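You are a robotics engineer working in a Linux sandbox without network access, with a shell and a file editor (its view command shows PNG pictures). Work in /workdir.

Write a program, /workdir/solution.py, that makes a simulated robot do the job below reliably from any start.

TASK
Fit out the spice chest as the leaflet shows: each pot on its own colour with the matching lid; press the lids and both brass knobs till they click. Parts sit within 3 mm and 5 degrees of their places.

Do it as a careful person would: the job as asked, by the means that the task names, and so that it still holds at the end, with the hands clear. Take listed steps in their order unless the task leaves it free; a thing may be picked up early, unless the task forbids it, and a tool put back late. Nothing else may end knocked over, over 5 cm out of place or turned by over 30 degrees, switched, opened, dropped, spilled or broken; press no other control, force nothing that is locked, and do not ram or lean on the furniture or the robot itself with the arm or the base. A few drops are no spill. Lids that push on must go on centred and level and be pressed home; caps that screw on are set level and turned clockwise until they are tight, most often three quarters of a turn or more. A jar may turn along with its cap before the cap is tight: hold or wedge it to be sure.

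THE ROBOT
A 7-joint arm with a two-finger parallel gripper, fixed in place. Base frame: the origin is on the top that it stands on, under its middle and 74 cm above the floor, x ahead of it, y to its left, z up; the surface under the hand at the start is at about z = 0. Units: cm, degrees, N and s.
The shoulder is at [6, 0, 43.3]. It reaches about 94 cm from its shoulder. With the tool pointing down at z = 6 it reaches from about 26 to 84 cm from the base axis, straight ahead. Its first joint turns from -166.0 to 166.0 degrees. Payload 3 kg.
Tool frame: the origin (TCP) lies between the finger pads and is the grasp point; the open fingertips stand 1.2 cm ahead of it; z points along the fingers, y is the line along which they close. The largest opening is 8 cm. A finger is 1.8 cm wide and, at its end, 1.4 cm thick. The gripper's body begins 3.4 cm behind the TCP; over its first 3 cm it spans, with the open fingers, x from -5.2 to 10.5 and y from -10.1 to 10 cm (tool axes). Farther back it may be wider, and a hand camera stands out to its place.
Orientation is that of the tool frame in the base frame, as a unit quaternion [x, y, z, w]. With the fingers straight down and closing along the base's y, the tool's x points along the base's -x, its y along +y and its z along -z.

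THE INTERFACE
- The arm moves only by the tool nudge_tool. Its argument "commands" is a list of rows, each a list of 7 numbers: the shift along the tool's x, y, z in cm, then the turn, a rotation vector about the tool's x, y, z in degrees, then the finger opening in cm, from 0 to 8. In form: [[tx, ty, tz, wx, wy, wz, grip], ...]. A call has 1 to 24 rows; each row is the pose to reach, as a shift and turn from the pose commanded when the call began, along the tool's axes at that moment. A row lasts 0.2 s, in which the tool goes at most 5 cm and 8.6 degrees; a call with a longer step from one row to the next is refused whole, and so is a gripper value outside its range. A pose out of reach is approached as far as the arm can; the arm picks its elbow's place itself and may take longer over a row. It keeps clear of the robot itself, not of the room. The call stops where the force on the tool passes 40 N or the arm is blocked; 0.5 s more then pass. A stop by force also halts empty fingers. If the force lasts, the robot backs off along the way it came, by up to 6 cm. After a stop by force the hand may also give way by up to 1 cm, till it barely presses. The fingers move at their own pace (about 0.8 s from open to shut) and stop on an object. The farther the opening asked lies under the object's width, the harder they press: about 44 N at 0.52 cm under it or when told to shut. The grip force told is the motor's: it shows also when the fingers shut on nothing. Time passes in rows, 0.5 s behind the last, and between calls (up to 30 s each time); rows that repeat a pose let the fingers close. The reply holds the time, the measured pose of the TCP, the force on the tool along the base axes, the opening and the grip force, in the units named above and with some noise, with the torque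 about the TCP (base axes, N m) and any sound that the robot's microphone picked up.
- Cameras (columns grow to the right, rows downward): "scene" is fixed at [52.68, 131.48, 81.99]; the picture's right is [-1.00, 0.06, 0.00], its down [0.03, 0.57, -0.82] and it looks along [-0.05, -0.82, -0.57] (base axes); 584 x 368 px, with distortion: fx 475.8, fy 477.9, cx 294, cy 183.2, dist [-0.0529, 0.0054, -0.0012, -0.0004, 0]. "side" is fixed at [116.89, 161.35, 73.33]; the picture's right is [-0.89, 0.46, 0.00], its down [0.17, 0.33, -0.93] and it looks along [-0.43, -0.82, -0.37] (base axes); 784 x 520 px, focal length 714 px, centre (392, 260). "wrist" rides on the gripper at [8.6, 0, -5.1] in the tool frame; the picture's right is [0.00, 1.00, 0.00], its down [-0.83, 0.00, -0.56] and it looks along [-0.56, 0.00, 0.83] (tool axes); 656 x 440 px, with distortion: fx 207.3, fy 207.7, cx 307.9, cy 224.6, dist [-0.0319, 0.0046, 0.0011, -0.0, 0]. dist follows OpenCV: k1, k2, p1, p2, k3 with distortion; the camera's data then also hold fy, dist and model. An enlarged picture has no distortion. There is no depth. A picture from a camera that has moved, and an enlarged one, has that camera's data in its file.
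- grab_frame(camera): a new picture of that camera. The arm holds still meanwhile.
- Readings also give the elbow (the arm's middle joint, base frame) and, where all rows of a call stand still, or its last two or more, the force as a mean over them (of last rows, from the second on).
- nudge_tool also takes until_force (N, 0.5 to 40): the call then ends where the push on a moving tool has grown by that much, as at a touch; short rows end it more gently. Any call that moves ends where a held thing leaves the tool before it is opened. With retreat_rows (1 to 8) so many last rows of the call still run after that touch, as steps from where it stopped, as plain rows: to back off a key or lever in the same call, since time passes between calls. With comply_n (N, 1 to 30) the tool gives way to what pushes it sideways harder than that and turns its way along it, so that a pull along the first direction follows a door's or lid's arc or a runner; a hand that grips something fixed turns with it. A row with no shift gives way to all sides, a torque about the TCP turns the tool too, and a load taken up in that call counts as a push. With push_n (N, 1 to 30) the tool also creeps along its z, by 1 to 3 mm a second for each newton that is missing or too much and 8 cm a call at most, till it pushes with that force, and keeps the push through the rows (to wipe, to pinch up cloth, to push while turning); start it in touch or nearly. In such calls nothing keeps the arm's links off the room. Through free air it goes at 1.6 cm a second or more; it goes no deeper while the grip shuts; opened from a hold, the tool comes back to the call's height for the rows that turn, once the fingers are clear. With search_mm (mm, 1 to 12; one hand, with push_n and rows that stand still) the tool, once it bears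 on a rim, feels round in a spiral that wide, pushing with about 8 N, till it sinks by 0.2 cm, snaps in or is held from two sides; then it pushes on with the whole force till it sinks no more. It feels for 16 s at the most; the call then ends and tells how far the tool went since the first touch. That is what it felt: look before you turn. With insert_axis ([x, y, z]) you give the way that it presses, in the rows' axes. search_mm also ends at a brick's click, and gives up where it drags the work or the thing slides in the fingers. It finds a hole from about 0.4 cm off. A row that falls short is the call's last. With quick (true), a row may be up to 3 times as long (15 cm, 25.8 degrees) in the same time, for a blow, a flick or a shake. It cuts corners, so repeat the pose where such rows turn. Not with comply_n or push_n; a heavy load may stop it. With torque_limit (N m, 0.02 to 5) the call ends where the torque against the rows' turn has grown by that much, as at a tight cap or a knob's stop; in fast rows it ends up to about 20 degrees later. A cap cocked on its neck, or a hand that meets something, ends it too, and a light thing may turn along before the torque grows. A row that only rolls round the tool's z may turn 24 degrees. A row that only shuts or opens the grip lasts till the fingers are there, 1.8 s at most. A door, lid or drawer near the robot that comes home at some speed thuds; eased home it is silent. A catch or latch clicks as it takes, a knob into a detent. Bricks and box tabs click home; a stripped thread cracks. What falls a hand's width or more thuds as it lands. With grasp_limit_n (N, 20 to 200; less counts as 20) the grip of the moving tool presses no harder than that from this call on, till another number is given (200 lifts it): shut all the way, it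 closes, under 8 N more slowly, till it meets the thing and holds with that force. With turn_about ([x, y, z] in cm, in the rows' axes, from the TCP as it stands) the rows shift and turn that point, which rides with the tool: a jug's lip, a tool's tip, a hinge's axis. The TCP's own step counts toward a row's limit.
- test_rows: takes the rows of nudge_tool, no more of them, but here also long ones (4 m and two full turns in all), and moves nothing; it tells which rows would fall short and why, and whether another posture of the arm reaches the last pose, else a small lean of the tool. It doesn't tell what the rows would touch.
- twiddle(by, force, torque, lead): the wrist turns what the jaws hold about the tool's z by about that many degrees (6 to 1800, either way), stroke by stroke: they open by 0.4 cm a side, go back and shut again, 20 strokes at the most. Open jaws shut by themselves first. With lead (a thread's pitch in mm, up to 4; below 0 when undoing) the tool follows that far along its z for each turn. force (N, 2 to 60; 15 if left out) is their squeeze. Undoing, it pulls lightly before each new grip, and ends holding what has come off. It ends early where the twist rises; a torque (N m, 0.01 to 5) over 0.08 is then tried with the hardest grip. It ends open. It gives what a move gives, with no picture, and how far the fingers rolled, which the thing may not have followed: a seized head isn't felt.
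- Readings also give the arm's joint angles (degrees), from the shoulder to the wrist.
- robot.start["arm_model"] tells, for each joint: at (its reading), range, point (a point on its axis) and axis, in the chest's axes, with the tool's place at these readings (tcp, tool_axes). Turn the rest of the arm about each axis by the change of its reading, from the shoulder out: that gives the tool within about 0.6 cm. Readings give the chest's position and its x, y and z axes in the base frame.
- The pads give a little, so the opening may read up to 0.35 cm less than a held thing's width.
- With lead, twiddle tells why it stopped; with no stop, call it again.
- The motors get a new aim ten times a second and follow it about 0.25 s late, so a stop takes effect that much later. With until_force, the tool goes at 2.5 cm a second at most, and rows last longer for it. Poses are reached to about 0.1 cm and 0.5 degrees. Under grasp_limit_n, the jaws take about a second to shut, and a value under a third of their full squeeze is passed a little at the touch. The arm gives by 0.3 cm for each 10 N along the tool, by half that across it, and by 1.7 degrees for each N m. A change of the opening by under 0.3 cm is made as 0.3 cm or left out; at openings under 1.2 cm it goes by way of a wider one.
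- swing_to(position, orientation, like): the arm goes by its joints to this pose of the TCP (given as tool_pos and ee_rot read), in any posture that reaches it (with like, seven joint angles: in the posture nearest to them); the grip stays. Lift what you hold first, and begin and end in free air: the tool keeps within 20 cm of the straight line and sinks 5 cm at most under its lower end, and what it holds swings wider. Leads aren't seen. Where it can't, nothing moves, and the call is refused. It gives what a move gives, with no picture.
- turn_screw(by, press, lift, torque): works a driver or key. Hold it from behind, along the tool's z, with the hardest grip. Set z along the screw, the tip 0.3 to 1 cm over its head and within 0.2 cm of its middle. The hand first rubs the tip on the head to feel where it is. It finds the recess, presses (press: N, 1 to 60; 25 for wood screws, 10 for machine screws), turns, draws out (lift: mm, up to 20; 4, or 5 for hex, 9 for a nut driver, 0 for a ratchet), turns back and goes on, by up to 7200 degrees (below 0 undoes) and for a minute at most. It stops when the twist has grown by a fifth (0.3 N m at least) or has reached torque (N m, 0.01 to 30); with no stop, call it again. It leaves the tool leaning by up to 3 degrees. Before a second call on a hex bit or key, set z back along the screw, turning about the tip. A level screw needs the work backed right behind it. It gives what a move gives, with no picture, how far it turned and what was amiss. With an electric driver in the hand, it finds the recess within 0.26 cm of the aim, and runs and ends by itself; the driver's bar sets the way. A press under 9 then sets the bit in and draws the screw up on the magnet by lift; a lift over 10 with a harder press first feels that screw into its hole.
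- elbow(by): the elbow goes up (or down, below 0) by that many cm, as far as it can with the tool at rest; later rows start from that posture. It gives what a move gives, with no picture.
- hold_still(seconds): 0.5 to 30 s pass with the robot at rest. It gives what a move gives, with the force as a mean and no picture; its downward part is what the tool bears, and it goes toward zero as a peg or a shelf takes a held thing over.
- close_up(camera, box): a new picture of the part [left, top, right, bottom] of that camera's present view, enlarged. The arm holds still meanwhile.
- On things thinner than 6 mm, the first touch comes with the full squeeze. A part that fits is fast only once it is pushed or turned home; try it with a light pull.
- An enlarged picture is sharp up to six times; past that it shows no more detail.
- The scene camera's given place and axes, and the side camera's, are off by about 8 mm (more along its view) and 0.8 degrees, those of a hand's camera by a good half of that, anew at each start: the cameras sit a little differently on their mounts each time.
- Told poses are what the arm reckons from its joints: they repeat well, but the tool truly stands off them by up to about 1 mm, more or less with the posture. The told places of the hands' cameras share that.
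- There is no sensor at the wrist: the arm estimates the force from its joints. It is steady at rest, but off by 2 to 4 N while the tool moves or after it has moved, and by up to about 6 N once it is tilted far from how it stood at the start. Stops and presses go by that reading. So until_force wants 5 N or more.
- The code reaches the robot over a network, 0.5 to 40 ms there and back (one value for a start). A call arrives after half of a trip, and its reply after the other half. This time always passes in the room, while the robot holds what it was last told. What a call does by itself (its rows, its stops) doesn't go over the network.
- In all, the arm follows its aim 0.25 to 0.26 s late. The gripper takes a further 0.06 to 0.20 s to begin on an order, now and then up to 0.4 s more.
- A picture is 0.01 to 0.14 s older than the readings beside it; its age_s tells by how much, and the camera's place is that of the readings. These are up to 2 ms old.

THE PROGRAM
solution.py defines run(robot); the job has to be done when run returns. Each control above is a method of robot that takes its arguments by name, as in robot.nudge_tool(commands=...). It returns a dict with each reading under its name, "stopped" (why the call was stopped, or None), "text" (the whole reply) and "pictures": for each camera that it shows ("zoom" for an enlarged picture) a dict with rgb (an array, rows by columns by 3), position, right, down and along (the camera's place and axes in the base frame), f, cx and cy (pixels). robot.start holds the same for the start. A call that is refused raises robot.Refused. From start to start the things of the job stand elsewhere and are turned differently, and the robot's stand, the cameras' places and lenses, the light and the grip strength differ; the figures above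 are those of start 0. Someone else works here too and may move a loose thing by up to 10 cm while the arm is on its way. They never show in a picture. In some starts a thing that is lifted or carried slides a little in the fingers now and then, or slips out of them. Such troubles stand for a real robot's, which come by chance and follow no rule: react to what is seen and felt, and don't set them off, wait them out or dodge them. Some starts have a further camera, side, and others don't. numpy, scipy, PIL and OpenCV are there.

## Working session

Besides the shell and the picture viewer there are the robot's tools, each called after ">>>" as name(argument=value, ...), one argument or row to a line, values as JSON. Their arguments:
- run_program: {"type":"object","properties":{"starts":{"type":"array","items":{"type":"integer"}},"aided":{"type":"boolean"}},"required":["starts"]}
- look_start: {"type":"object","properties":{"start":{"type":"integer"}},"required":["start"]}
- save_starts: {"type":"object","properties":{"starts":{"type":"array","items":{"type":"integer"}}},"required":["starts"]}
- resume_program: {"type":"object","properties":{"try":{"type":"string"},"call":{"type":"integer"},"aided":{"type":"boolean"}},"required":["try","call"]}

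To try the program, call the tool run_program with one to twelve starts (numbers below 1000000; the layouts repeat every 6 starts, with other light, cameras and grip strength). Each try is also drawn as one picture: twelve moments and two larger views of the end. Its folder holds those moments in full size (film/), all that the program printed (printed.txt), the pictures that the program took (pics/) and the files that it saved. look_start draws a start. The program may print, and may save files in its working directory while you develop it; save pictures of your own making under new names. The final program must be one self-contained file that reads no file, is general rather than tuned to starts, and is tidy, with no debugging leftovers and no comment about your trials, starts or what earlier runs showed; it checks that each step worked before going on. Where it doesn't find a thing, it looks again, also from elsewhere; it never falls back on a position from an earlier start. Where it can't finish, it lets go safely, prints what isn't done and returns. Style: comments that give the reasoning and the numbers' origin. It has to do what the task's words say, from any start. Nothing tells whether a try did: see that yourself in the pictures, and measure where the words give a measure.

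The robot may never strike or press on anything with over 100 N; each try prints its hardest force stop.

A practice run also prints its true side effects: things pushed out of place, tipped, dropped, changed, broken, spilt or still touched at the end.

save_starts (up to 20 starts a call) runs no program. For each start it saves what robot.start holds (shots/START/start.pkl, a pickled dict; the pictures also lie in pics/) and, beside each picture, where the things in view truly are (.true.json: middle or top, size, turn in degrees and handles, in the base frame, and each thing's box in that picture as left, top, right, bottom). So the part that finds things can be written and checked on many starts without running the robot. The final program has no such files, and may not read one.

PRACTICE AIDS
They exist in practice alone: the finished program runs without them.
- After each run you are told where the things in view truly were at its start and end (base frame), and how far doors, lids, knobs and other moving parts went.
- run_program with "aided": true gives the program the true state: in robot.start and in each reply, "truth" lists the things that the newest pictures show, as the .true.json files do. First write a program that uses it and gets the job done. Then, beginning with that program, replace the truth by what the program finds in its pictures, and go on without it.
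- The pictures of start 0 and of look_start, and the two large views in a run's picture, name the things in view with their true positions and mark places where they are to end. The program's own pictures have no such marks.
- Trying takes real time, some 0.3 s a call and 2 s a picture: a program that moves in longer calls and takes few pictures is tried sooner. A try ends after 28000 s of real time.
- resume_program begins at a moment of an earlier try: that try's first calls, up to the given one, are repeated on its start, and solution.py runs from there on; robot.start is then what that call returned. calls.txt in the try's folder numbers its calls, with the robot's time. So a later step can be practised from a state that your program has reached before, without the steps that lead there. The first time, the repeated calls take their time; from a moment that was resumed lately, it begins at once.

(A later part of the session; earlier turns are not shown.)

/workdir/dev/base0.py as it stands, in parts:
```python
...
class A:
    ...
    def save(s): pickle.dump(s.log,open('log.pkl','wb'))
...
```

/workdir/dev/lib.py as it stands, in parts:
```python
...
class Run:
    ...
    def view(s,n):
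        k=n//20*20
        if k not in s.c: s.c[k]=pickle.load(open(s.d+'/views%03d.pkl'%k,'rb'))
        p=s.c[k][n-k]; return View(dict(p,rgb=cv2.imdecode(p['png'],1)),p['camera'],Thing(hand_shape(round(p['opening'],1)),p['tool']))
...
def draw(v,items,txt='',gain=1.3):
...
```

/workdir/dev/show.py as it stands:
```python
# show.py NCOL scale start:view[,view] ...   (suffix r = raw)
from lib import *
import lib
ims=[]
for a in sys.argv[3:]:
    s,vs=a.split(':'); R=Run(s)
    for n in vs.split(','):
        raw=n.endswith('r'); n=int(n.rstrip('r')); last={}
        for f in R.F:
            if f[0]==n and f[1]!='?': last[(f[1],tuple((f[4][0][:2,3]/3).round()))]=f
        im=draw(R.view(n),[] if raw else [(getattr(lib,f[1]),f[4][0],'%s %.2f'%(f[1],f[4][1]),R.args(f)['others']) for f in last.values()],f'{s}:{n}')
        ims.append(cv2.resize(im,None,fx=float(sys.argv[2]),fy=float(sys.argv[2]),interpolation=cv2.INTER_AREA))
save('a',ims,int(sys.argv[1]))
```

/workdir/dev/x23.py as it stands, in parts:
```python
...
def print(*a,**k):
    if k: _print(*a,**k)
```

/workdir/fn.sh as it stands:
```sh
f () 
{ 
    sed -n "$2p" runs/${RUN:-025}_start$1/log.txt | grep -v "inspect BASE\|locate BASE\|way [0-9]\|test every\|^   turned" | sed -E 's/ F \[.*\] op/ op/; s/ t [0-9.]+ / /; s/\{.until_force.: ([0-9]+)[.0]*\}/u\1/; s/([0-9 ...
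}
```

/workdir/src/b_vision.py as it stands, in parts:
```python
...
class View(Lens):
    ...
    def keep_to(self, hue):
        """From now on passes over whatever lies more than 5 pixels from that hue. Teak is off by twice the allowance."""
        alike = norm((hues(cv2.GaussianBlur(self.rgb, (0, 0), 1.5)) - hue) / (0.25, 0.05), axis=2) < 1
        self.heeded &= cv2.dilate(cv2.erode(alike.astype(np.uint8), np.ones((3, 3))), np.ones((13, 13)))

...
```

```bash
cd /workdir; . ./fn.sh; f 9 197,430 150 | grep -v "^ #\|fit v" | head -90
```

```text
DROP first short divider f0.4 (45.9 2.0 9.7 y86.7 t17.1) #187
TROUBLE first short divider the arm was stopped on its way (45.3 4.4 12.5 y86.9 l0.9) 0.0
 same v99 0.9 turned 0.9 lead -0.0 free (44.0 0.6 0.2 h75 e-0 t93) rest (44.0 0.6 0.2 h75 e-0 t90) 0.89
FALLEN (44.0 0.6 0.2 h75 e-0 t90) s0.8 v0.93
 same v101 0.9 turned 0.9 lead 0.0 free (44.0 0.6 0.2 h75 e-0 t91) rest (44.0 0.6 0.2 h75 e-0 t90) 0.93
FALLEN (44.0 0.6 0.2 h75 e-0 t90) s0.9 v0.95
PLAN first short divider (45.5 0.1 0.2 y168.6 l-0.0) 54.6 (35.5 30.5 6.6 y150.0 t90.0) (34.7 32.4 6.6 y60.0 l72.0) (43.9 0.4 1.5 y74.6 l-18.0)
 same v104 0.9 turned 0.8 lead 0.0 free (44.0 0.6 0.2 h75 e0 t90) rest (44.0 0.6 0.3 h75 e0 t90) 0.92
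 same v105 0.8 turned 0.8 lead 0.0 free (44.0 0.6 0.3 h75 e0 t90) rest (44.0 0.6 0.3 h75 e0 t90) 0.81
TROUBLE first short divider the arm was stopped on its way (34.7 32.4 13.6 y60.1 l72.2) 0.0
 same v110 0.7 turned 0.4 lead 0.3 free (43.0 28.5 1.9 h41 e-0 t76) rest (43.5 28.5 0.2 h42 e0 t90) 0.00
FALLEN (43.0 28.5 1.9 h41 e-0 t76) s0.3 v0.26
 same v113 0.3 turned 0.3 lead 0.0 free (40.8 26.1 1.3 h41 e-2 t37) rest (40.8 26.1 1.6 h40 e0 t0) 0.00
FALLEN (40.8 26.1 1.3 h41 e-2 t37) s0.1 v0.12
 same v117 0.6 turned 0.3 lead 0.3 free (44.5 29.6 1.3 h40 e-5 t76) rest (44.9 29.7 0.3 h41 e-0 t90) 0.00
FALLEN (44.5 29.6 1.3 h40 e-5 t76) s0.3 v0.22
 same v119 0.7 turned 0.7 lead 0.0 free (37.9 -2.6 3.8 h38 e-7 t38) rest (38.6 -4.4 1.6 h44 e-0 t0) 0.36
FALLEN (37.9 -2.6 3.8 h38 e-7 t38) s0.5 v0.45
 same v126 0.0 turned 0.0 lead 0.0 free (37.9 -2.6 3.8 h38 e-7 t38) rest (37.8 -2.3 1.6 h41 e0 t0) 0.00
FALLEN (37.8 -2.3 1.6 h41 e0 t0) s0.0 v0.00
 same v129 0.8 turned 0.8 lead 0.0 free (34.2 31.6 6.4 h-131 e-90 t90) rest (34.2 31.5 6.6 h130 e-90 t90) 0.86
FALLEN (34.2 31.5 6.6 h130 e-90 t90) s0.7 v0.57
 same v131 0.9 turned 0.8 lead 0.0 free (34.2 31.5 6.5 h-139 e-90 t90) rest (34.2 31.5 6.6 h-140 e-90 t90) 0.91
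FALLEN (34.2 31.5 6.6 h-140 e-90 t90) s0.5 v0.32
 same v134 0.8 turned 0.8 lead 0.0 free (34.3 31.4 6.4 h-156 e-90 t90) rest (33.9 31.0 6.6 h-99 e-90 t90) 0.86
FALLEN (33.9 31.0 6.6 h-99 e-90 t90) s0.5 v0.35
 same v137 0.9 turned 0.8 lead 0.1 free (35.1 25.0 4.9 h39 e-5 t50) rest (37.1 23.3 0.3 h41 e-0 t90) 0.94
FALLEN (37.1 23.3 0.3 h41 e-0 t90) s0.5 v0.31
 same v140 0.9 turned 0.6 lead 0.2 free (35.2 22.5 1.5 h39 e-5 t50) rest (35.9 22.2 0.3 h41 e-0 t90) 0.91
FALLEN (35.9 22.2 0.3 h41 e-0 t90) s0.5 v0.30
 same v142 0.4 turned 0.2 lead 0.1 free (46.5 36.1 6.3 h42 e1 t61) rest (51.5 36.4 0.2 h42 e-0 t90) 0.00
FALLEN (46.5 36.1 6.3 h42 e1 t61) s0.1 v0.17
 same v148 0.0 turned 0.0 lead 0.0 free (37.1 23.3 0.3 h41 e-0 t90) rest (37.1 23.3 0.2 h41 e-0 t90) 0.00
FALLEN (37.1 23.3 0.2 h41 e-0 t90) s0.0 v0.00
 same v151 0.8 turned 0.8 lead 0.0 free (34.1 32.7 4.9 h164 e-90 t90) rest (34.3 32.3 6.6 h-144 e-90 t90) 0.81
FALLEN (34.3 32.3 6.6 h-144 e-90 t90) s0.7 v0.63
 same v153 0.8 turned 0.8 lead 0.0 free (34.8 32.5 6.0 h6 e-76 t101) rest (34.7 32.4 6.6 h3 e-90 t90) 0.12
FALLEN (34.8 32.5 6.0 h6 e-76 t101) s0.7 v0.57
PLAN first short divider (36.0 31.5 6.2 y146.2 l-75.8) 9.4 (34.0 31.3 0.0 y-120.0 t0.0) (34.1 31.4 2.5 y-120.0 l-30.0) (33.9 33.0 5.9 y146.2 l69.0)
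 same v156 0.3 turned 0.3 lead 0.0 free (34.1 32.6 5.8 h2 e-77 t101) rest (33.6 32.5 6.6 h-123 e-90 t90) 0.41
TROUBLE first short divider things aren't as they were last seen (28.3 36.3 8.1 y146.0 l69.2) 1.81
 same v161 0.3 turned 0.3 lead 0.0 free (40.9 26.1 1.2 h41 e-2 t54) rest (41.2 26.0 0.2 h42 e-0 t90) 0.00
FALLEN (40.9 26.1 1.2 h41 e-2 t54) s0.0 v0.11
 same v164 0.3 turned 0.0 lead 0.3 free (40.8 25.9 1.4 h41 e-1 t49) rest (41.1 25.9 0.3 h42 e0 t90) 0.00
FALLEN (40.8 25.9 1.4 h41 e-1 t49) s0.1 v0.12
 same v169 0.6 turned 0.3 lead 0.3 free (44.4 29.7 2.0 h41 e0 t76) rest (45.0 29.8 0.3 h41 e0 t90) 0.00
FALLEN (44.4 29.7 2.0 h41 e0 t76) s0.2 v0.21
 same v171 0.6 turned 0.4 lead 0.2 free (38.4 -2.0 3.9 h50 e8 t38) rest (39.0 -4.0 1.6 h45 e0 t0) 0.32
FALLEN (38.4 -2.0 3.9 h50 e8 t38) s0.4 v0.36
 same v179 0.8 turned 0.7 lead 0.0 free (34.0 35.1 3.2 h-73 e-76 t104) rest (34.4 33.8 6.6 h-161 e-90 t90) 0.67
FALLEN (34.4 33.8 6.6 h-161 e-90 t90) s0.5 v0.52
 same v181 0.9 turned 0.8 lead 0.1 free (36.7 27.9 11.7 h107 e-79 t79) rest (36.3 29.5 6.6 h-163 e-90 t90) 0.92
FALLEN (36.3 29.5 6.6 h-163 e-90 t90) s0.5 v0.33
 same v192 0.4 turned 0.2 lead 0.2 free (36.6 29.1 6.7 h20 e-86 t90) rest (36.6 29.1 6.6 h110 e-90 t90) 0.36
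FALLEN (36.6 29.1 6.7 h20 e-86 t90) s0.1 v0.18
 same v195 0.8 turned 0.6 lead 0.2 free (36.7 24.9 2.9 h37 e-8 t49) rest (37.8 23.9 0.2 h41 e-0 t90) 0.58
FALLEN (37.8 23.9 0.2 h41 e-0 t90) s0.3 v0.27
 same v198 0.9 turned 0.7 lead 0.2 free (36.2 24.7 3.1 h34 e-12 t49) rest (37.9 23.9 0.2 h41 e-0 t90) 0.68
FALLEN (37.9 23.9 0.2 h41 e-0 t90) s0.3 v0.29
 same v201 0.9 turned 0.7 lead 0.2 free (35.3 22.9 1.6 h43 e3 t60) rest (35.9 22.2 0.3 h41 e0 t90) 0.71
FALLEN (35.3 22.9 1.6 h43 e3 t60) s0.6 v0.42
 same v203 0.2 turned 0.0 lead 0.1 free (47.2 37.5 7.2 h44 e4 t60) rest (53.2 37.9 0.2 h43 e0 t90) 0.00
FALLEN (47.2 37.5 7.2 h44 e4 t60) s0.0 v0.08
 same v208 0.0 turned 0.0 lead 0.0 free (35.3 22.9 1.6 h43 e3 t60) rest (35.4 23.1 0.2 h42 e-0 t90) 0.00
FALLEN (35.4 23.1 0.2 h42 e-0 t90) s0.0 v0.00
 same v211 0.9 turned 0.8 lead 0.0 free (34.0 32.8 6.0 h-58 e-86 t94) rest (33.9 32.9 6.6 h-146 e-90 t90) 0.88
FALLEN (33.9 32.9 6.6 h-146 e-90 t90) s0.7 v0.58
 same v213 0.8 turned 0.8 lead 0.0 free (33.9 32.4 6.2 h9 e-77 t99) rest (33.9 32.3 6.6 h-89 e-90 t90) 0.19
FALLEN (33.9 32.4 6.2 h9 e-77 t99) s0.5 v0.36
PLAN first short divider (35.1 31.4 6.4 y146.6 l-77.2) 9.3 (34.1 31.3 0.0 y-120.0 t0.0) (34.1 31.4 2.5 y-120.0 l-30.0) (33.0 32.8 6.2 y146.6 l67.8)
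 same v216 0.3 turned 0.3 lead 0.0 free (34.3 32.2 5.3 h-2 e-80 t99) rest (33.6 32.5 6.6 h-105 e-90 t90) 0.39
TROUBLE first short divider things aren't as they were last seen (27.3 36.2 8.6 y146.6 l67.8) 1.81
 same v221 0.9 turned 0.9 lead -0.0 free (34.2 31.5 6.5 h-132 e-90 t90) rest (34.2 31.5 6.6 h130 e-90 t90) 0.96
FALLEN (34.2 31.5 6.6 h130 e-90 t90) s0.5 v0.33
 same v228 0.4 turned 0.0 lead 0.4 free (44.7 29.2 3.7 h44 e7 t15) rest (45.5 29.2 1.6 h46 e-0 t0) 0.20
FALLEN (44.7 29.2 3.7 h44 e7 t15) s0.1 v0.14
 same v230 0.4 turned 0.3 lead 0.1 free (36.3 -1.4 3.8 h45 e-2 t54) rest (36.8 -4.4 0.2 h46 e-0 t90) 0.00
FALLEN (36.3 -1.4 3.8 h45 e-2 t54) s0.2 v0.30
 same v237 0.9 turned 0.9 lead 0.0 free (34.2 31.5 6.4 h-173 e-90 t90) rest (34.2 31.5 6.6 h-110 e-90 t90) 0.92
FALLEN (34.2 31.5 6.6 h-110 e-90 t90) s0.6 v0.38
PLAN first short divider (32.8 32.3 6.6 y-33.7 t90.0) 5.8 (34.1 31.3 0.0 y-120.0 t0.0) (34.9 32.7 2.5 y-120.0 l-36.0) (34.9 30.9 8.2 y-33.7 l54.0)
 same v240 0.9 turned 0.9 lead 0.0 free (34.2 31.4 6.6 h-93 e-90 t90) rest (34.2 31.4 6.6 h-120 e-90 t90) 0.87
 same v241 0.9 turned 0.9 lead 0.0 free (34.1 31.2 6.6 h-112 e-88 t90) rest (34.2 31.4 6.6 h-52 e-90 t90) 0.95
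 same v242 0.9 turned 0.8 lead 0.1 free (34.0 31.3 1.6 h-120 e0 t0) rest (34.0 31.3 1.6 h-120 e0 t0) 0.89
PLAN first short divider (34.0 31.3 0.0 y-119.9 t0.0) 0.8 (45.6 18.7 2.0 y-48.5 t0.0) (44.1 20.5 5.0 y131.4 l-0.0) (35.1 33.3 3.0 y60.1 l0.0)
 same v244 0.9 turned 0.9 lead 0.1 free (34.0 31.3 1.7 h-120 e1 t2) rest (34.0 31.3 1.6 h-120 e0 t0) 0.93
 same v245 0.9 turned 0.9 lead 0.0 free (34.0 31.3 1.6 h-120 e0 t3) rest (34.0 31.3 1.6 h-120 e0 t0) 0.91
 near 0.0 far -0.0 score 0.9 v246
HOLD [ 0.0 0.0 0.0 -0. 0. -0.15] (33.9 31.3 0.0 y-119.8 t0.3)
 near -0.0 far 0.0 score 0.9 v248
```

```bash
cd /workdir; . ./fn.sh; f 9 207,232 190 | grep "^ #"; echo; f 10 59,110 190 | grep -v "fit v\|^ same" | head -32; echo; f 8 225,256 190 | grep -v "fit v\|^ same"
```

```text
 #195 swing 0 (45.5 2.1 30.9 y3.1 l29.2) op 0.0 17.2 [ 14 1 -11 134 0 74 0] 
 #199 swing 0 (45.1 -5.3 30.9 y-7.5 l29.1) op 0.0 17.2 [ 8 1 -16 134 0 74 0] 
 #203 nudge 1 (45.1 -5.3 30.9 y-7.5 l29.1) op 4.5 0.1 
 #204 swing 0 (43.4 -1.6 8.2 y74.8 l-18.0) op 4.5 0.1 [ -4 27 5 146 83 15 -157] 
 #208 nudge 16 u12 (43.9 0.5 1.5 y74.8 l-18.0) op 4.5 0.0 
 #210 nudge 1 (43.9 0.5 1.6 y74.7 l-18.0) op 3.1 24.7 
 #211 nudge 5 (43.4 -1.5 8.2 y74.8 l-18.0) op 3.1 25.2 
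 #212 swing 0 (43.3 -1.4 16.0 y74.8 l-18.0) op 3.1 24.9 [ 0 11 0 155 62 20 -135] 
 #213 swing 0 (41.7 24.9 14.0 y74.7 l1.8) op 3.1 24.6 [ 24 31 2 123 26 64 -70] 
 #214 swing 0 (34.8 32.4 15.9 y60.1 l72.1) op 3.1 24.6 [ 52 52 1 90 -8 110 -4] 
 #215 swing 0 (34.7 32.4 13.6 y60.1 l72.2) op 0.0 18.7 [ 52 55 1 88 -8 108 -4] the held thing left the tool; the commanded {'heard': 'thud'}
 #216 hold_ 0 {'seconds': 1.5} (34.7 32.4 13.6 y60.1 l72.2) op 0.0 19.3 
 #217 nudge 8 (34.7 32.4 20.6 y60.1 l72.2) op 0.0 19.2 

DROP long divider f0.4 (48.4 0.9 9.0 y39.2 t10.8) #67
 #68 nudge 1 (47.8 -0.2 11.9 y39.3 l-1.3) op 0.0 16.2 
TROUBLE long divider the arm was stopped on its way (47.8 -0.2 11.9 y39.3 l-1.3) 0.0
 #69 nudge 7 (47.8 -0.2 18.9 y39.3 l-1.4) op 0.0 16.4 
 #70 nudge 5 (47.8 -0.2 31.0 y39.3 l-1.4) op 0.0 17.0 
 #71 swing 0 (48.8 20.3 31.0 y25.7 l25.2) op 0.0 17.1 [ 25 11 1 121 0 74 0] 
 #74 swing 0 (48.5 0.7 31.0 y0.9 l27.7) op 0.0 16.3 [ 3 5 -2 129 0 74 0] 
FALLEN (48.8 -1.0 4.2 h39 e16 t56) s0.9 v0.82
 #78 swing 0 (47.7 -5.6 31.0 y-7.7 l27.7) op 0.0 16.5 [ -1 4 -6 130 1 74 0] 
FALLEN (48.8 -1.0 4.2 h39 e16 t56) s0.9 v0.86
PLAN long divider (48.1 0.2 3.3 y60.2 t56.2) 51.8 (26.5 20.7 9.8 y-60.0 t90.0) (25.9 22.3 10.0 y56.0 l60.0) (48.8 -0.8 4.5 y-143.5 l-13.7)
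 #82 nudge 1 (47.7 -5.6 31.0 y-7.6 l27.7) op 4.4 0.1 
 #83 swing 0 (49.5 0.9 11.2 y-143.2 l-13.6) op 4.4 0.1 [ 2 26 0 140 -37 26 -178] 
 #87 nudge 15 u12 (48.8 -0.8 4.5 y-143.4 l-13.9) op 4.4 0.0 
 #89 nudge 3 (49.5 0.8 11.3 y-143.2 l-13.6) op 4.4 0.1 
PLAN long divider (47.5 -0.4 3.1 y60.2 t56.0) 52.2 (26.5 20.7 9.8 y-60.0 t90.0) (25.9 22.3 10.0 y56.0 l60.0) (48.1 -1.5 4.3 y-144.1 l-13.1)
 #90 nudge 1 (49.5 0.8 11.3 y-143.3 l-13.7) op 4.4 0.0 
 #91 swing 0 (48.8 0.2 11.0 y-143.9 l-13.2) op 4.4 0.1 [ 1 25 0 141 -38 24 -178] 
PLAN long divider (48.1 0.2 3.3 y60.4 t56.4) 52.2 (26.5 20.7 9.8 y-60.0 t90.0) (25.9 22.3 9.9 y56.0 l66.0) (48.7 -0.8 4.5 y-143.4 l-7.7)
 #94 nudge 1 (48.8 0.2 11.0 y-143.8 l-13.2) op 4.4 0.0 
 #95 swing 0 (48.9 0.5 11.4 y-143.4 l-7.9) op 4.4 0.1 [ 0 24 -1 144 -41 17 -177] 
 #99 nudge 14 u12 (48.8 -0.8 4.5 y-143.4 l-7.9) op 4.4 0.1 
 #101 nudge 1 (48.8 -0.8 4.5 y-143.4 l-7.9) op 2.9 23.9 
 #102 nudge 5 (48.7 -0.8 11.6 y-143.4 l-7.9) op 2.9 24.2 
 #103 swing 0 (48.7 -0.9 13.0 y-143.4 l-7.9) op 2.9 23.7 [ -4 21 1 145 -40 19 -180] 
 #104 swing 0 (43.8 8.3 11.8 y147.6 l18.9) op 0.0 18.9 [ 47 25 -36 150 -76 4 -58] the held thing left the tool; the commanded 
 #105 hold_ 0 {'seconds': 1.5} (43.8 8.3 11.8 y147.6 l18.9) op 0.0 18.9 
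TROUBLE long divider the arm was stopped on its way (43.8 8.3 11.8 y147.6 l18.9) 0.0
 #106 nudge 8 (43.8 8.3 18.9 y147.6 l18.9) op 0.0 18.8 
 #107 nudge 5 (43.8 8.3 31.0 y147.6 l18.8) op 0.0 18.8 
 #108 swing 0 (48.7 20.3 31.0 y25.3 l25.2) op 0.0 18.8 [ 24 11 1 121 0 74 0] 

PLAN long divider (51.9 -13.5 10.0 y61.4 l-86.9) 4.3 (39.6 37.9 0.0 y-120.0 t0.0) (39.7 38.0 2.5 y-120.0 l-30.0) (53.1 -11.2 10.0 y61.4 l63.1)
 #204 nudge 1 (49.6 20.5 30.9 y25.2 l24.8) op 1.7 0.1 
 #205 swing 0 (56.1 -5.8 13.1 y61.1 l63.2) op 1.7 0.1 [ 11 47 -2 103 -44 83 -24] 
PLAN long divider (54.1 -9.7 9.8 y-120.3 t90.0) 8.4 (53.6 -20.9 0.0 y-30.0 t0.0) (53.5 -20.9 2.5 y-30.0 l-18.0) (52.8 -12.0 9.9 y-120.4 l72.0)
 #209 nudge 1 (56.1 -5.8 13.1 y61.2 l63.1) op 1.7 0.1 
 #210 swing 0 (56.1 -5.8 28.0 y61.2 l62.9) op 1.7 0.0 [ 12 29 -2 109 -43 92 -32] 
 #211 swing 0 (44.8 -7.4 23.2 y-26.6 l50.2) op 1.7 0.1 [-16 23 -1 121 13 86 -2] 
 #212 swing 0 (49.4 -17.8 28.0 y-120.5 l71.9) op 1.7 0.0 [-45 17 0 133 69 81 29] 
 #213 swing 0 (49.4 -17.7 12.0 y-120.2 l72.1) op 1.7 0.2 [-44 42 1 123 72 76 16] 
PLAN long divider (52.4 -12.5 9.8 y61.1 l-90.0) 4.1 (39.6 37.9 0.0 y-120.0 t0.0) (39.7 38.0 2.5 y-120.0 l-30.0) (53.6 -10.2 10.0 y61.1 l60.0)
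 #216 nudge 1 (49.4 -17.7 12.1 y-120.4 l72.0) op 1.7 0.2 
 #217 swing 0 (49.4 -17.7 28.0 y-120.4 l71.9) op 1.7 0.1 [-44 17 0 133 69 81 29] 
 #218 swing 0 (56.5 -4.9 27.9 y61.1 l60.1) op 1.7 0.0 [ 11 28 0 109 -42 90 -32] 
 #219 swing 0 (56.5 -4.9 13.4 y61.0 l60.1) op 1.7 0.1 [ 10 45 -1 104 -43 81 -24] 
 #223 nudge 16 u12 (53.7 -10.4 9.9 y59.5 l60.1) op 1.7 0.0 
 #225 nudge 1 (53.8 -10.3 9.9 y59.5 l60.1) op 0.5 34.8 
 #226 nudge 5 (53.7 -10.3 17.0 y59.5 l60.1) op 0.5 34.8 
 #227 swing 0 (53.4 11.4 13.7 y132.5 l23.5) op 0.5 34.1 [ 32 26 -19 137 -59 16 -60] the force on the tool passed its limit at 57 
TROUBLE long divider the arm was stopped on its way (53.4 11.4 13.7 y132.5 l23.5) 0.5
 #228 nudge 7 (53.3 11.4 20.7 y132.4 l24.0) op 0.5 34.7 
```

```bash
cd /workdir/dev; python3 show.py 3 0.6 025_start9:101,025_start9:104,025_start9:105,025_start9:129,025_start9:240,025_start9:241,025_start9:242,025_start9:244,025_start9:245
```

```text
Traceback (most recent call last):
  File "/workdir/dev/show.py", line 6, in <module>
    s,vs=a.split(':'); R=Run(s)
    ^^^^
ValueError: too many values to unpack (expected 2)
```

View /workdir/pics/a.png

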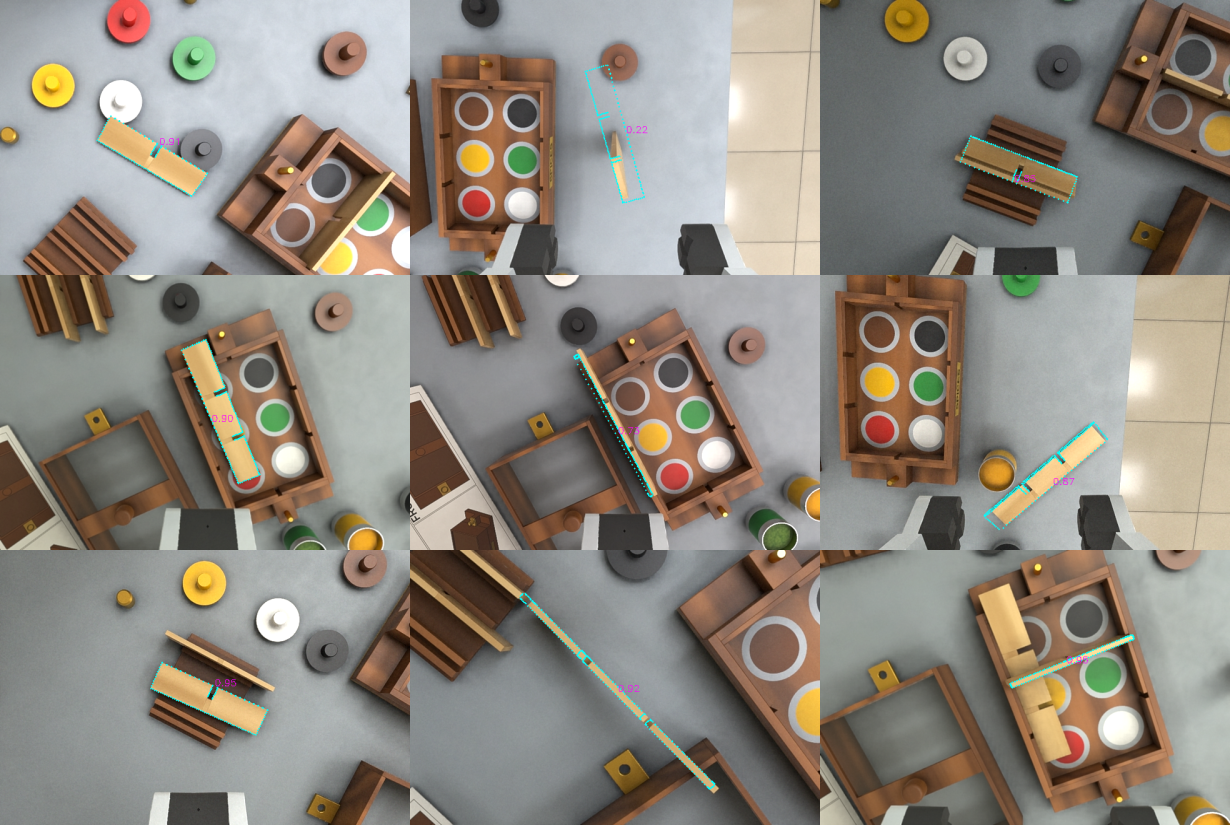

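```bash
cd /workdir/dev; cat show.py; python3 show.py 3 0.6 025_start9:101,105,129,221,240,241,242,244,245
```

```text
# show.py NCOL scale start:view[,view] ...   (suffix r = raw)
from lib import *
import lib
ims=[]
for a in sys.argv[3:]:
    s,vs=a.split(':'); R=Run(s)
    for n in vs.split(','):
        raw=n.endswith('r'); n=int(n.rstrip('r')); last={}
        for f in R.F:
            if f[0]==n and f[1]!='?': last[(f[1],tuple((f[4][0][:2,3]/3).round()))]=f
        im=draw(R.view(n),[] if raw else [(getattr(lib,f[1]),f[4][0],'%s %.2f'%(f[1],f[4][1]),R.args(f)['others']) for f in last.values()],f'{s}:{n}')
        ims.append(cv2.resize(im,None,fx=float(sys.argv[2]),fy=float(sys.argv[2]),interpolation=cv2.INTER_AREA))
save('a',ims,int(sys.argv[1]))
```

View /workdir/pics/a.png

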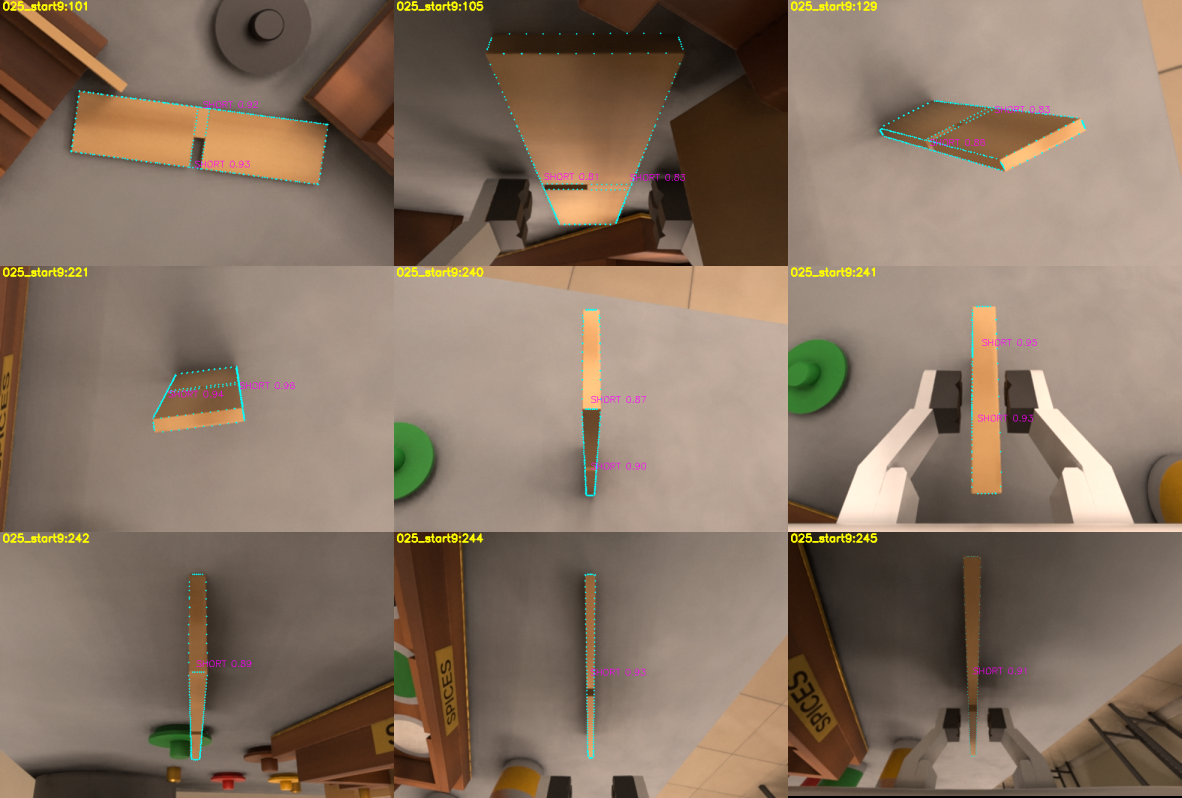

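```bash
cd /workdir; . ./fn.sh; f 8 1025,1070 150 | grep -v "^HOLD\|^MISS"; echo; f 11 60,135 170 | grep -v "^ #" | head -24;  f 10 110,286 170 | grep "FALLEN" | sort -k8 -r | head -8
```

```text
 near 0.1 far -0.0 score 0.8 v390
LEDGE 2.8 0.37
 #874 nudge 2 (49.8 25.5 8.8 y128.3 l-0.0) op 0.4 34.4 
 #875 nudge 1 (50.0 25.6 8.9 y128.3 l-0.0) op 0.4 35.2 
 #876 nudge 6 (50.0 25.6 8.4 y128.3 l-0.0) op 0.4 35.0 
 near 0.1 far 0.0 score 0.8 v392
 #879 nudge 1 (50.0 25.5 8.9 y128.8 l-0.0) op 0.4 34.8 
 #880 nudge 6 (50.0 25.5 8.4 y128.8 l-0.0) op 0.4 34.8 
 near 0.0 far -0.0 score 0.8 v394
 #883 nudge 1 (50.0 25.6 8.9 y128.3 l-0.2) op 0.4 34.9 
 #884 nudge 6 (50.0 25.6 8.5 y128.3 l-0.0) op 0.4 35.1 
 near 0.1 far -0.0 score 0.8 v396
 #887 nudge 1 (50.0 25.6 8.9 y128.8 l-0.1) op 0.4 34.8 
 #888 nudge 7 (50.0 25.6 8.5 y128.8 l-0.1) op 0.4 35.1 
 near 0.0 far -0.0 score 0.8 v398
 #891 nudge 10 u9 (50.0 25.6 7.8 y128.8 l-0.1) op 0.4 35.0 
 near 0.1 far -0.0 score 0.8 v400
LEDGE 2.8 0.05
 #894 nudge 2 u9 (50.0 25.5 7.4 y128.8 l-0.1) op 0.4 35.1 
 #895 nudge 10 u9 (50.1 25.6 6.9 y128.8 l0.4) op 0.4 34.6 
 near 0.2 far -0.0 score 0.8 v402
LEDGE 1.8 0.15
 #898 nudge 11 u9 (50.0 25.6 6.3 y128.8 l0.3) op 0.4 35.3 
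 near 0.8 far -0.2 score 0.7 v404
LEDGE 1.2 -0.12
 #901 nudge 3 u9 (50.0 25.7 6.0 y128.9 l0.3) op 0.4 35.5 
 #902 nudge 10 u9 (49.9 25.6 5.8 y128.8 l0.0) op 0.4 34.6 row 8: touch as was asked; the commanded pos 
 near -0.6 far -0.6 score 0.4 v406
LEDGE -0.2 0.57
 #905 nudge 1 (50.1 25.5 5.8 y128.8 l0.0) op 2.0 0.1 
 #906 nudge 3 (50.0 25.5 12.7 y128.8 l0.0) op 2.0 0.0 
 fit v408 locate SHORT (52.0 23.1 1.9 y128.5 t0.0) s0.6 v0.8 d [-0.3 -0.0 0. 0. 0. 0.01]
SEATED second short divider [-0.3 -0.0 0. 0. 0. 0.01]

TROUBLE long divider the arm was stopped on its way (42.2 -28.6 12.7 y-4.0 l4.6) 0.0
 same v48 0.8 turned 0.9 lead -0.0 free (42.5 -30.3 2.6 h177 e0 t84) rest (42.3 -30.5 0.2 h177 e0 t90) 0.79
FALLEN (42.5 -30.3 2.6 h177 e0 t84) s0.5 v0.35
 same v52 0.8 turned 0.8 lead 0.0 free (35.8 -28.0 2.7 h179 e-17 t18) rest (35.5 -28.0 1.6 h177 e-0 t0) 0.72
FALLEN (35.5 -28.0 1.6 h177 e-0 t0) s0.6 v0.66
 same v56 0.8 turned 0.9 lead -0.0 free (48.6 -28.5 4.2 h-3 e2 t175) rest (49.6 -28.7 1.6 h-3 e0 t180) 0.56
FALLEN (48.6 -28.5 4.2 h-3 e2 t175) s0.8 v0.69
 same v58 0.9 turned 0.8 lead 0.0 free (49.6 -28.5 3.6 h-2 e2 t165) rest (49.7 -29.4 1.6 h-3 e-0 t180) 0.60
FALLEN (49.6 -28.5 3.6 h-2 e2 t165) s0.8 v0.59
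CRAMPED long divider
PLAN cover (54.4 -38.8 -0.0 y170.6 t0.0) 0.2 (46.2 -39.4 0.0 y-180.0 t0.0) (46.2 -39.4 6.9 y0.0 l-0.0) (54.4 -38.8 6.9 y-9.4 l0.0)
 fit v61 locate COVER (54.3 -38.9 -0.0 y170.4 t0.0) s0.7 v0.8 d [ 0.0 0.1 0. 0. -0. -0.16]
 fit v62 locate COVER (54.4 -38.9 -0.0 y170.5 t0.1) s0.7 v0.6 d [-0.0 -0.0 -0. -0.0 -0.1 0.07]
 firm 0.8 0.6 loose 0.8 0.6 v63 
HOLD [-0.0 -0.0 0. -0.0 0.2 0.15] (54.4 -39.0 0.0 y170.5 t0.1)
 firm 0.7 0.6 loose 0.7 0.6 v64 
HOLD [-0.0 -0.0 0. -0.0 0.2 0.13] (54.3 -38.9 7.0 y170.5 t0.1)
 same v65 0.7 turned 0.0 lead 0.8 free (46.3 -39.6 3.9 h180 e0 t0) rest (46.3 -39.6 3.9 h180 e0 t0) 0.74
CRAMPED long divider
PLAN black lid (29.8 -22.9 -0.0 y0.0 t0.0) 2.8 (20.2 -53.2 0.0 y-45.0 t0.0) (20.2 -53.3 2.3 y-60.0 l10.0) (29.8 -23.0 2.3 y-15.0 l10.0)
 fit v67 locate LID (29.8 -23.0 0.0 y-0.0 t0.0) s0.8 v1.0 d [ 0.0 -0.0 0. -0. 0. -0.01]
 fit v68 locate LID (29.8 -23.0 0.0 y-0.0 t0.0) s0.8 v0.8 d [ 0.0 -0.0 0.0 -0.0 0.0 -0. ]
 firm 0.8 0.6 loose 0.8 0.6 v69 
HOLD [-0.0 -0.0 -0.0 0.0 0.0 -0.01] (29.8 -23.1 0.0 y0.2 t0.1)
FALLEN (49.5 2.3 1.0 h162 e4 t64) s0.7 v0.67
FALLEN (48.8 1.7 3.6 h156 e-15 t74) s0.7 v0.65
FALLEN (41.4 1.6 0.2 h162 e0 t90) s0.5 v0.34
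```

```bash
cd /workdir; grep -n "same v" runs/025_start10/log.txt | tail -3 | cut -c1-40; cd dev; cat > m3.py <<'E'
from lib import *
ims=[]
for s,vs in ((10,(61,62,63)),(11,(47,51,55))):
    R=Run('025_start%d'%s); st=pickle.load(open(sorted(glob.glob(R.d+'/state*.pkl'))[0],'rb')); print(st['woods'])
    for v in vs:
        V=R.view(v); V.keep_to(np.median(st['woods'],axis=0)); im=draw(V,[],'%d:%d'%(s,v)); e=cv2.morphologyEx(V.heeded,cv2.MORPH_GRADIENT,np.ones((2,2)))>0; im[e]=(255,0,255)
        ims.append(cv2.resize(im,None,fx=.6,fy=.6,interpolation=cv2.INTER_AREA))
save('a',ims,3)
E
python3 m3.py
```

```text
118:   same v70 0.81 turned 0.80 lead 0.
121:   same v72 0.82 turned 0.76 lead 0.
125:   same v75 0.26 turned 0.22 lead 0.
[array([ 0.71, -0.01]), array([ 0.78, -0.01]), array([ 0.67, -0.01])]
[array([0.73, 0.01]), array([0.79, 0.01]), array([0.68, 0.01])]
```

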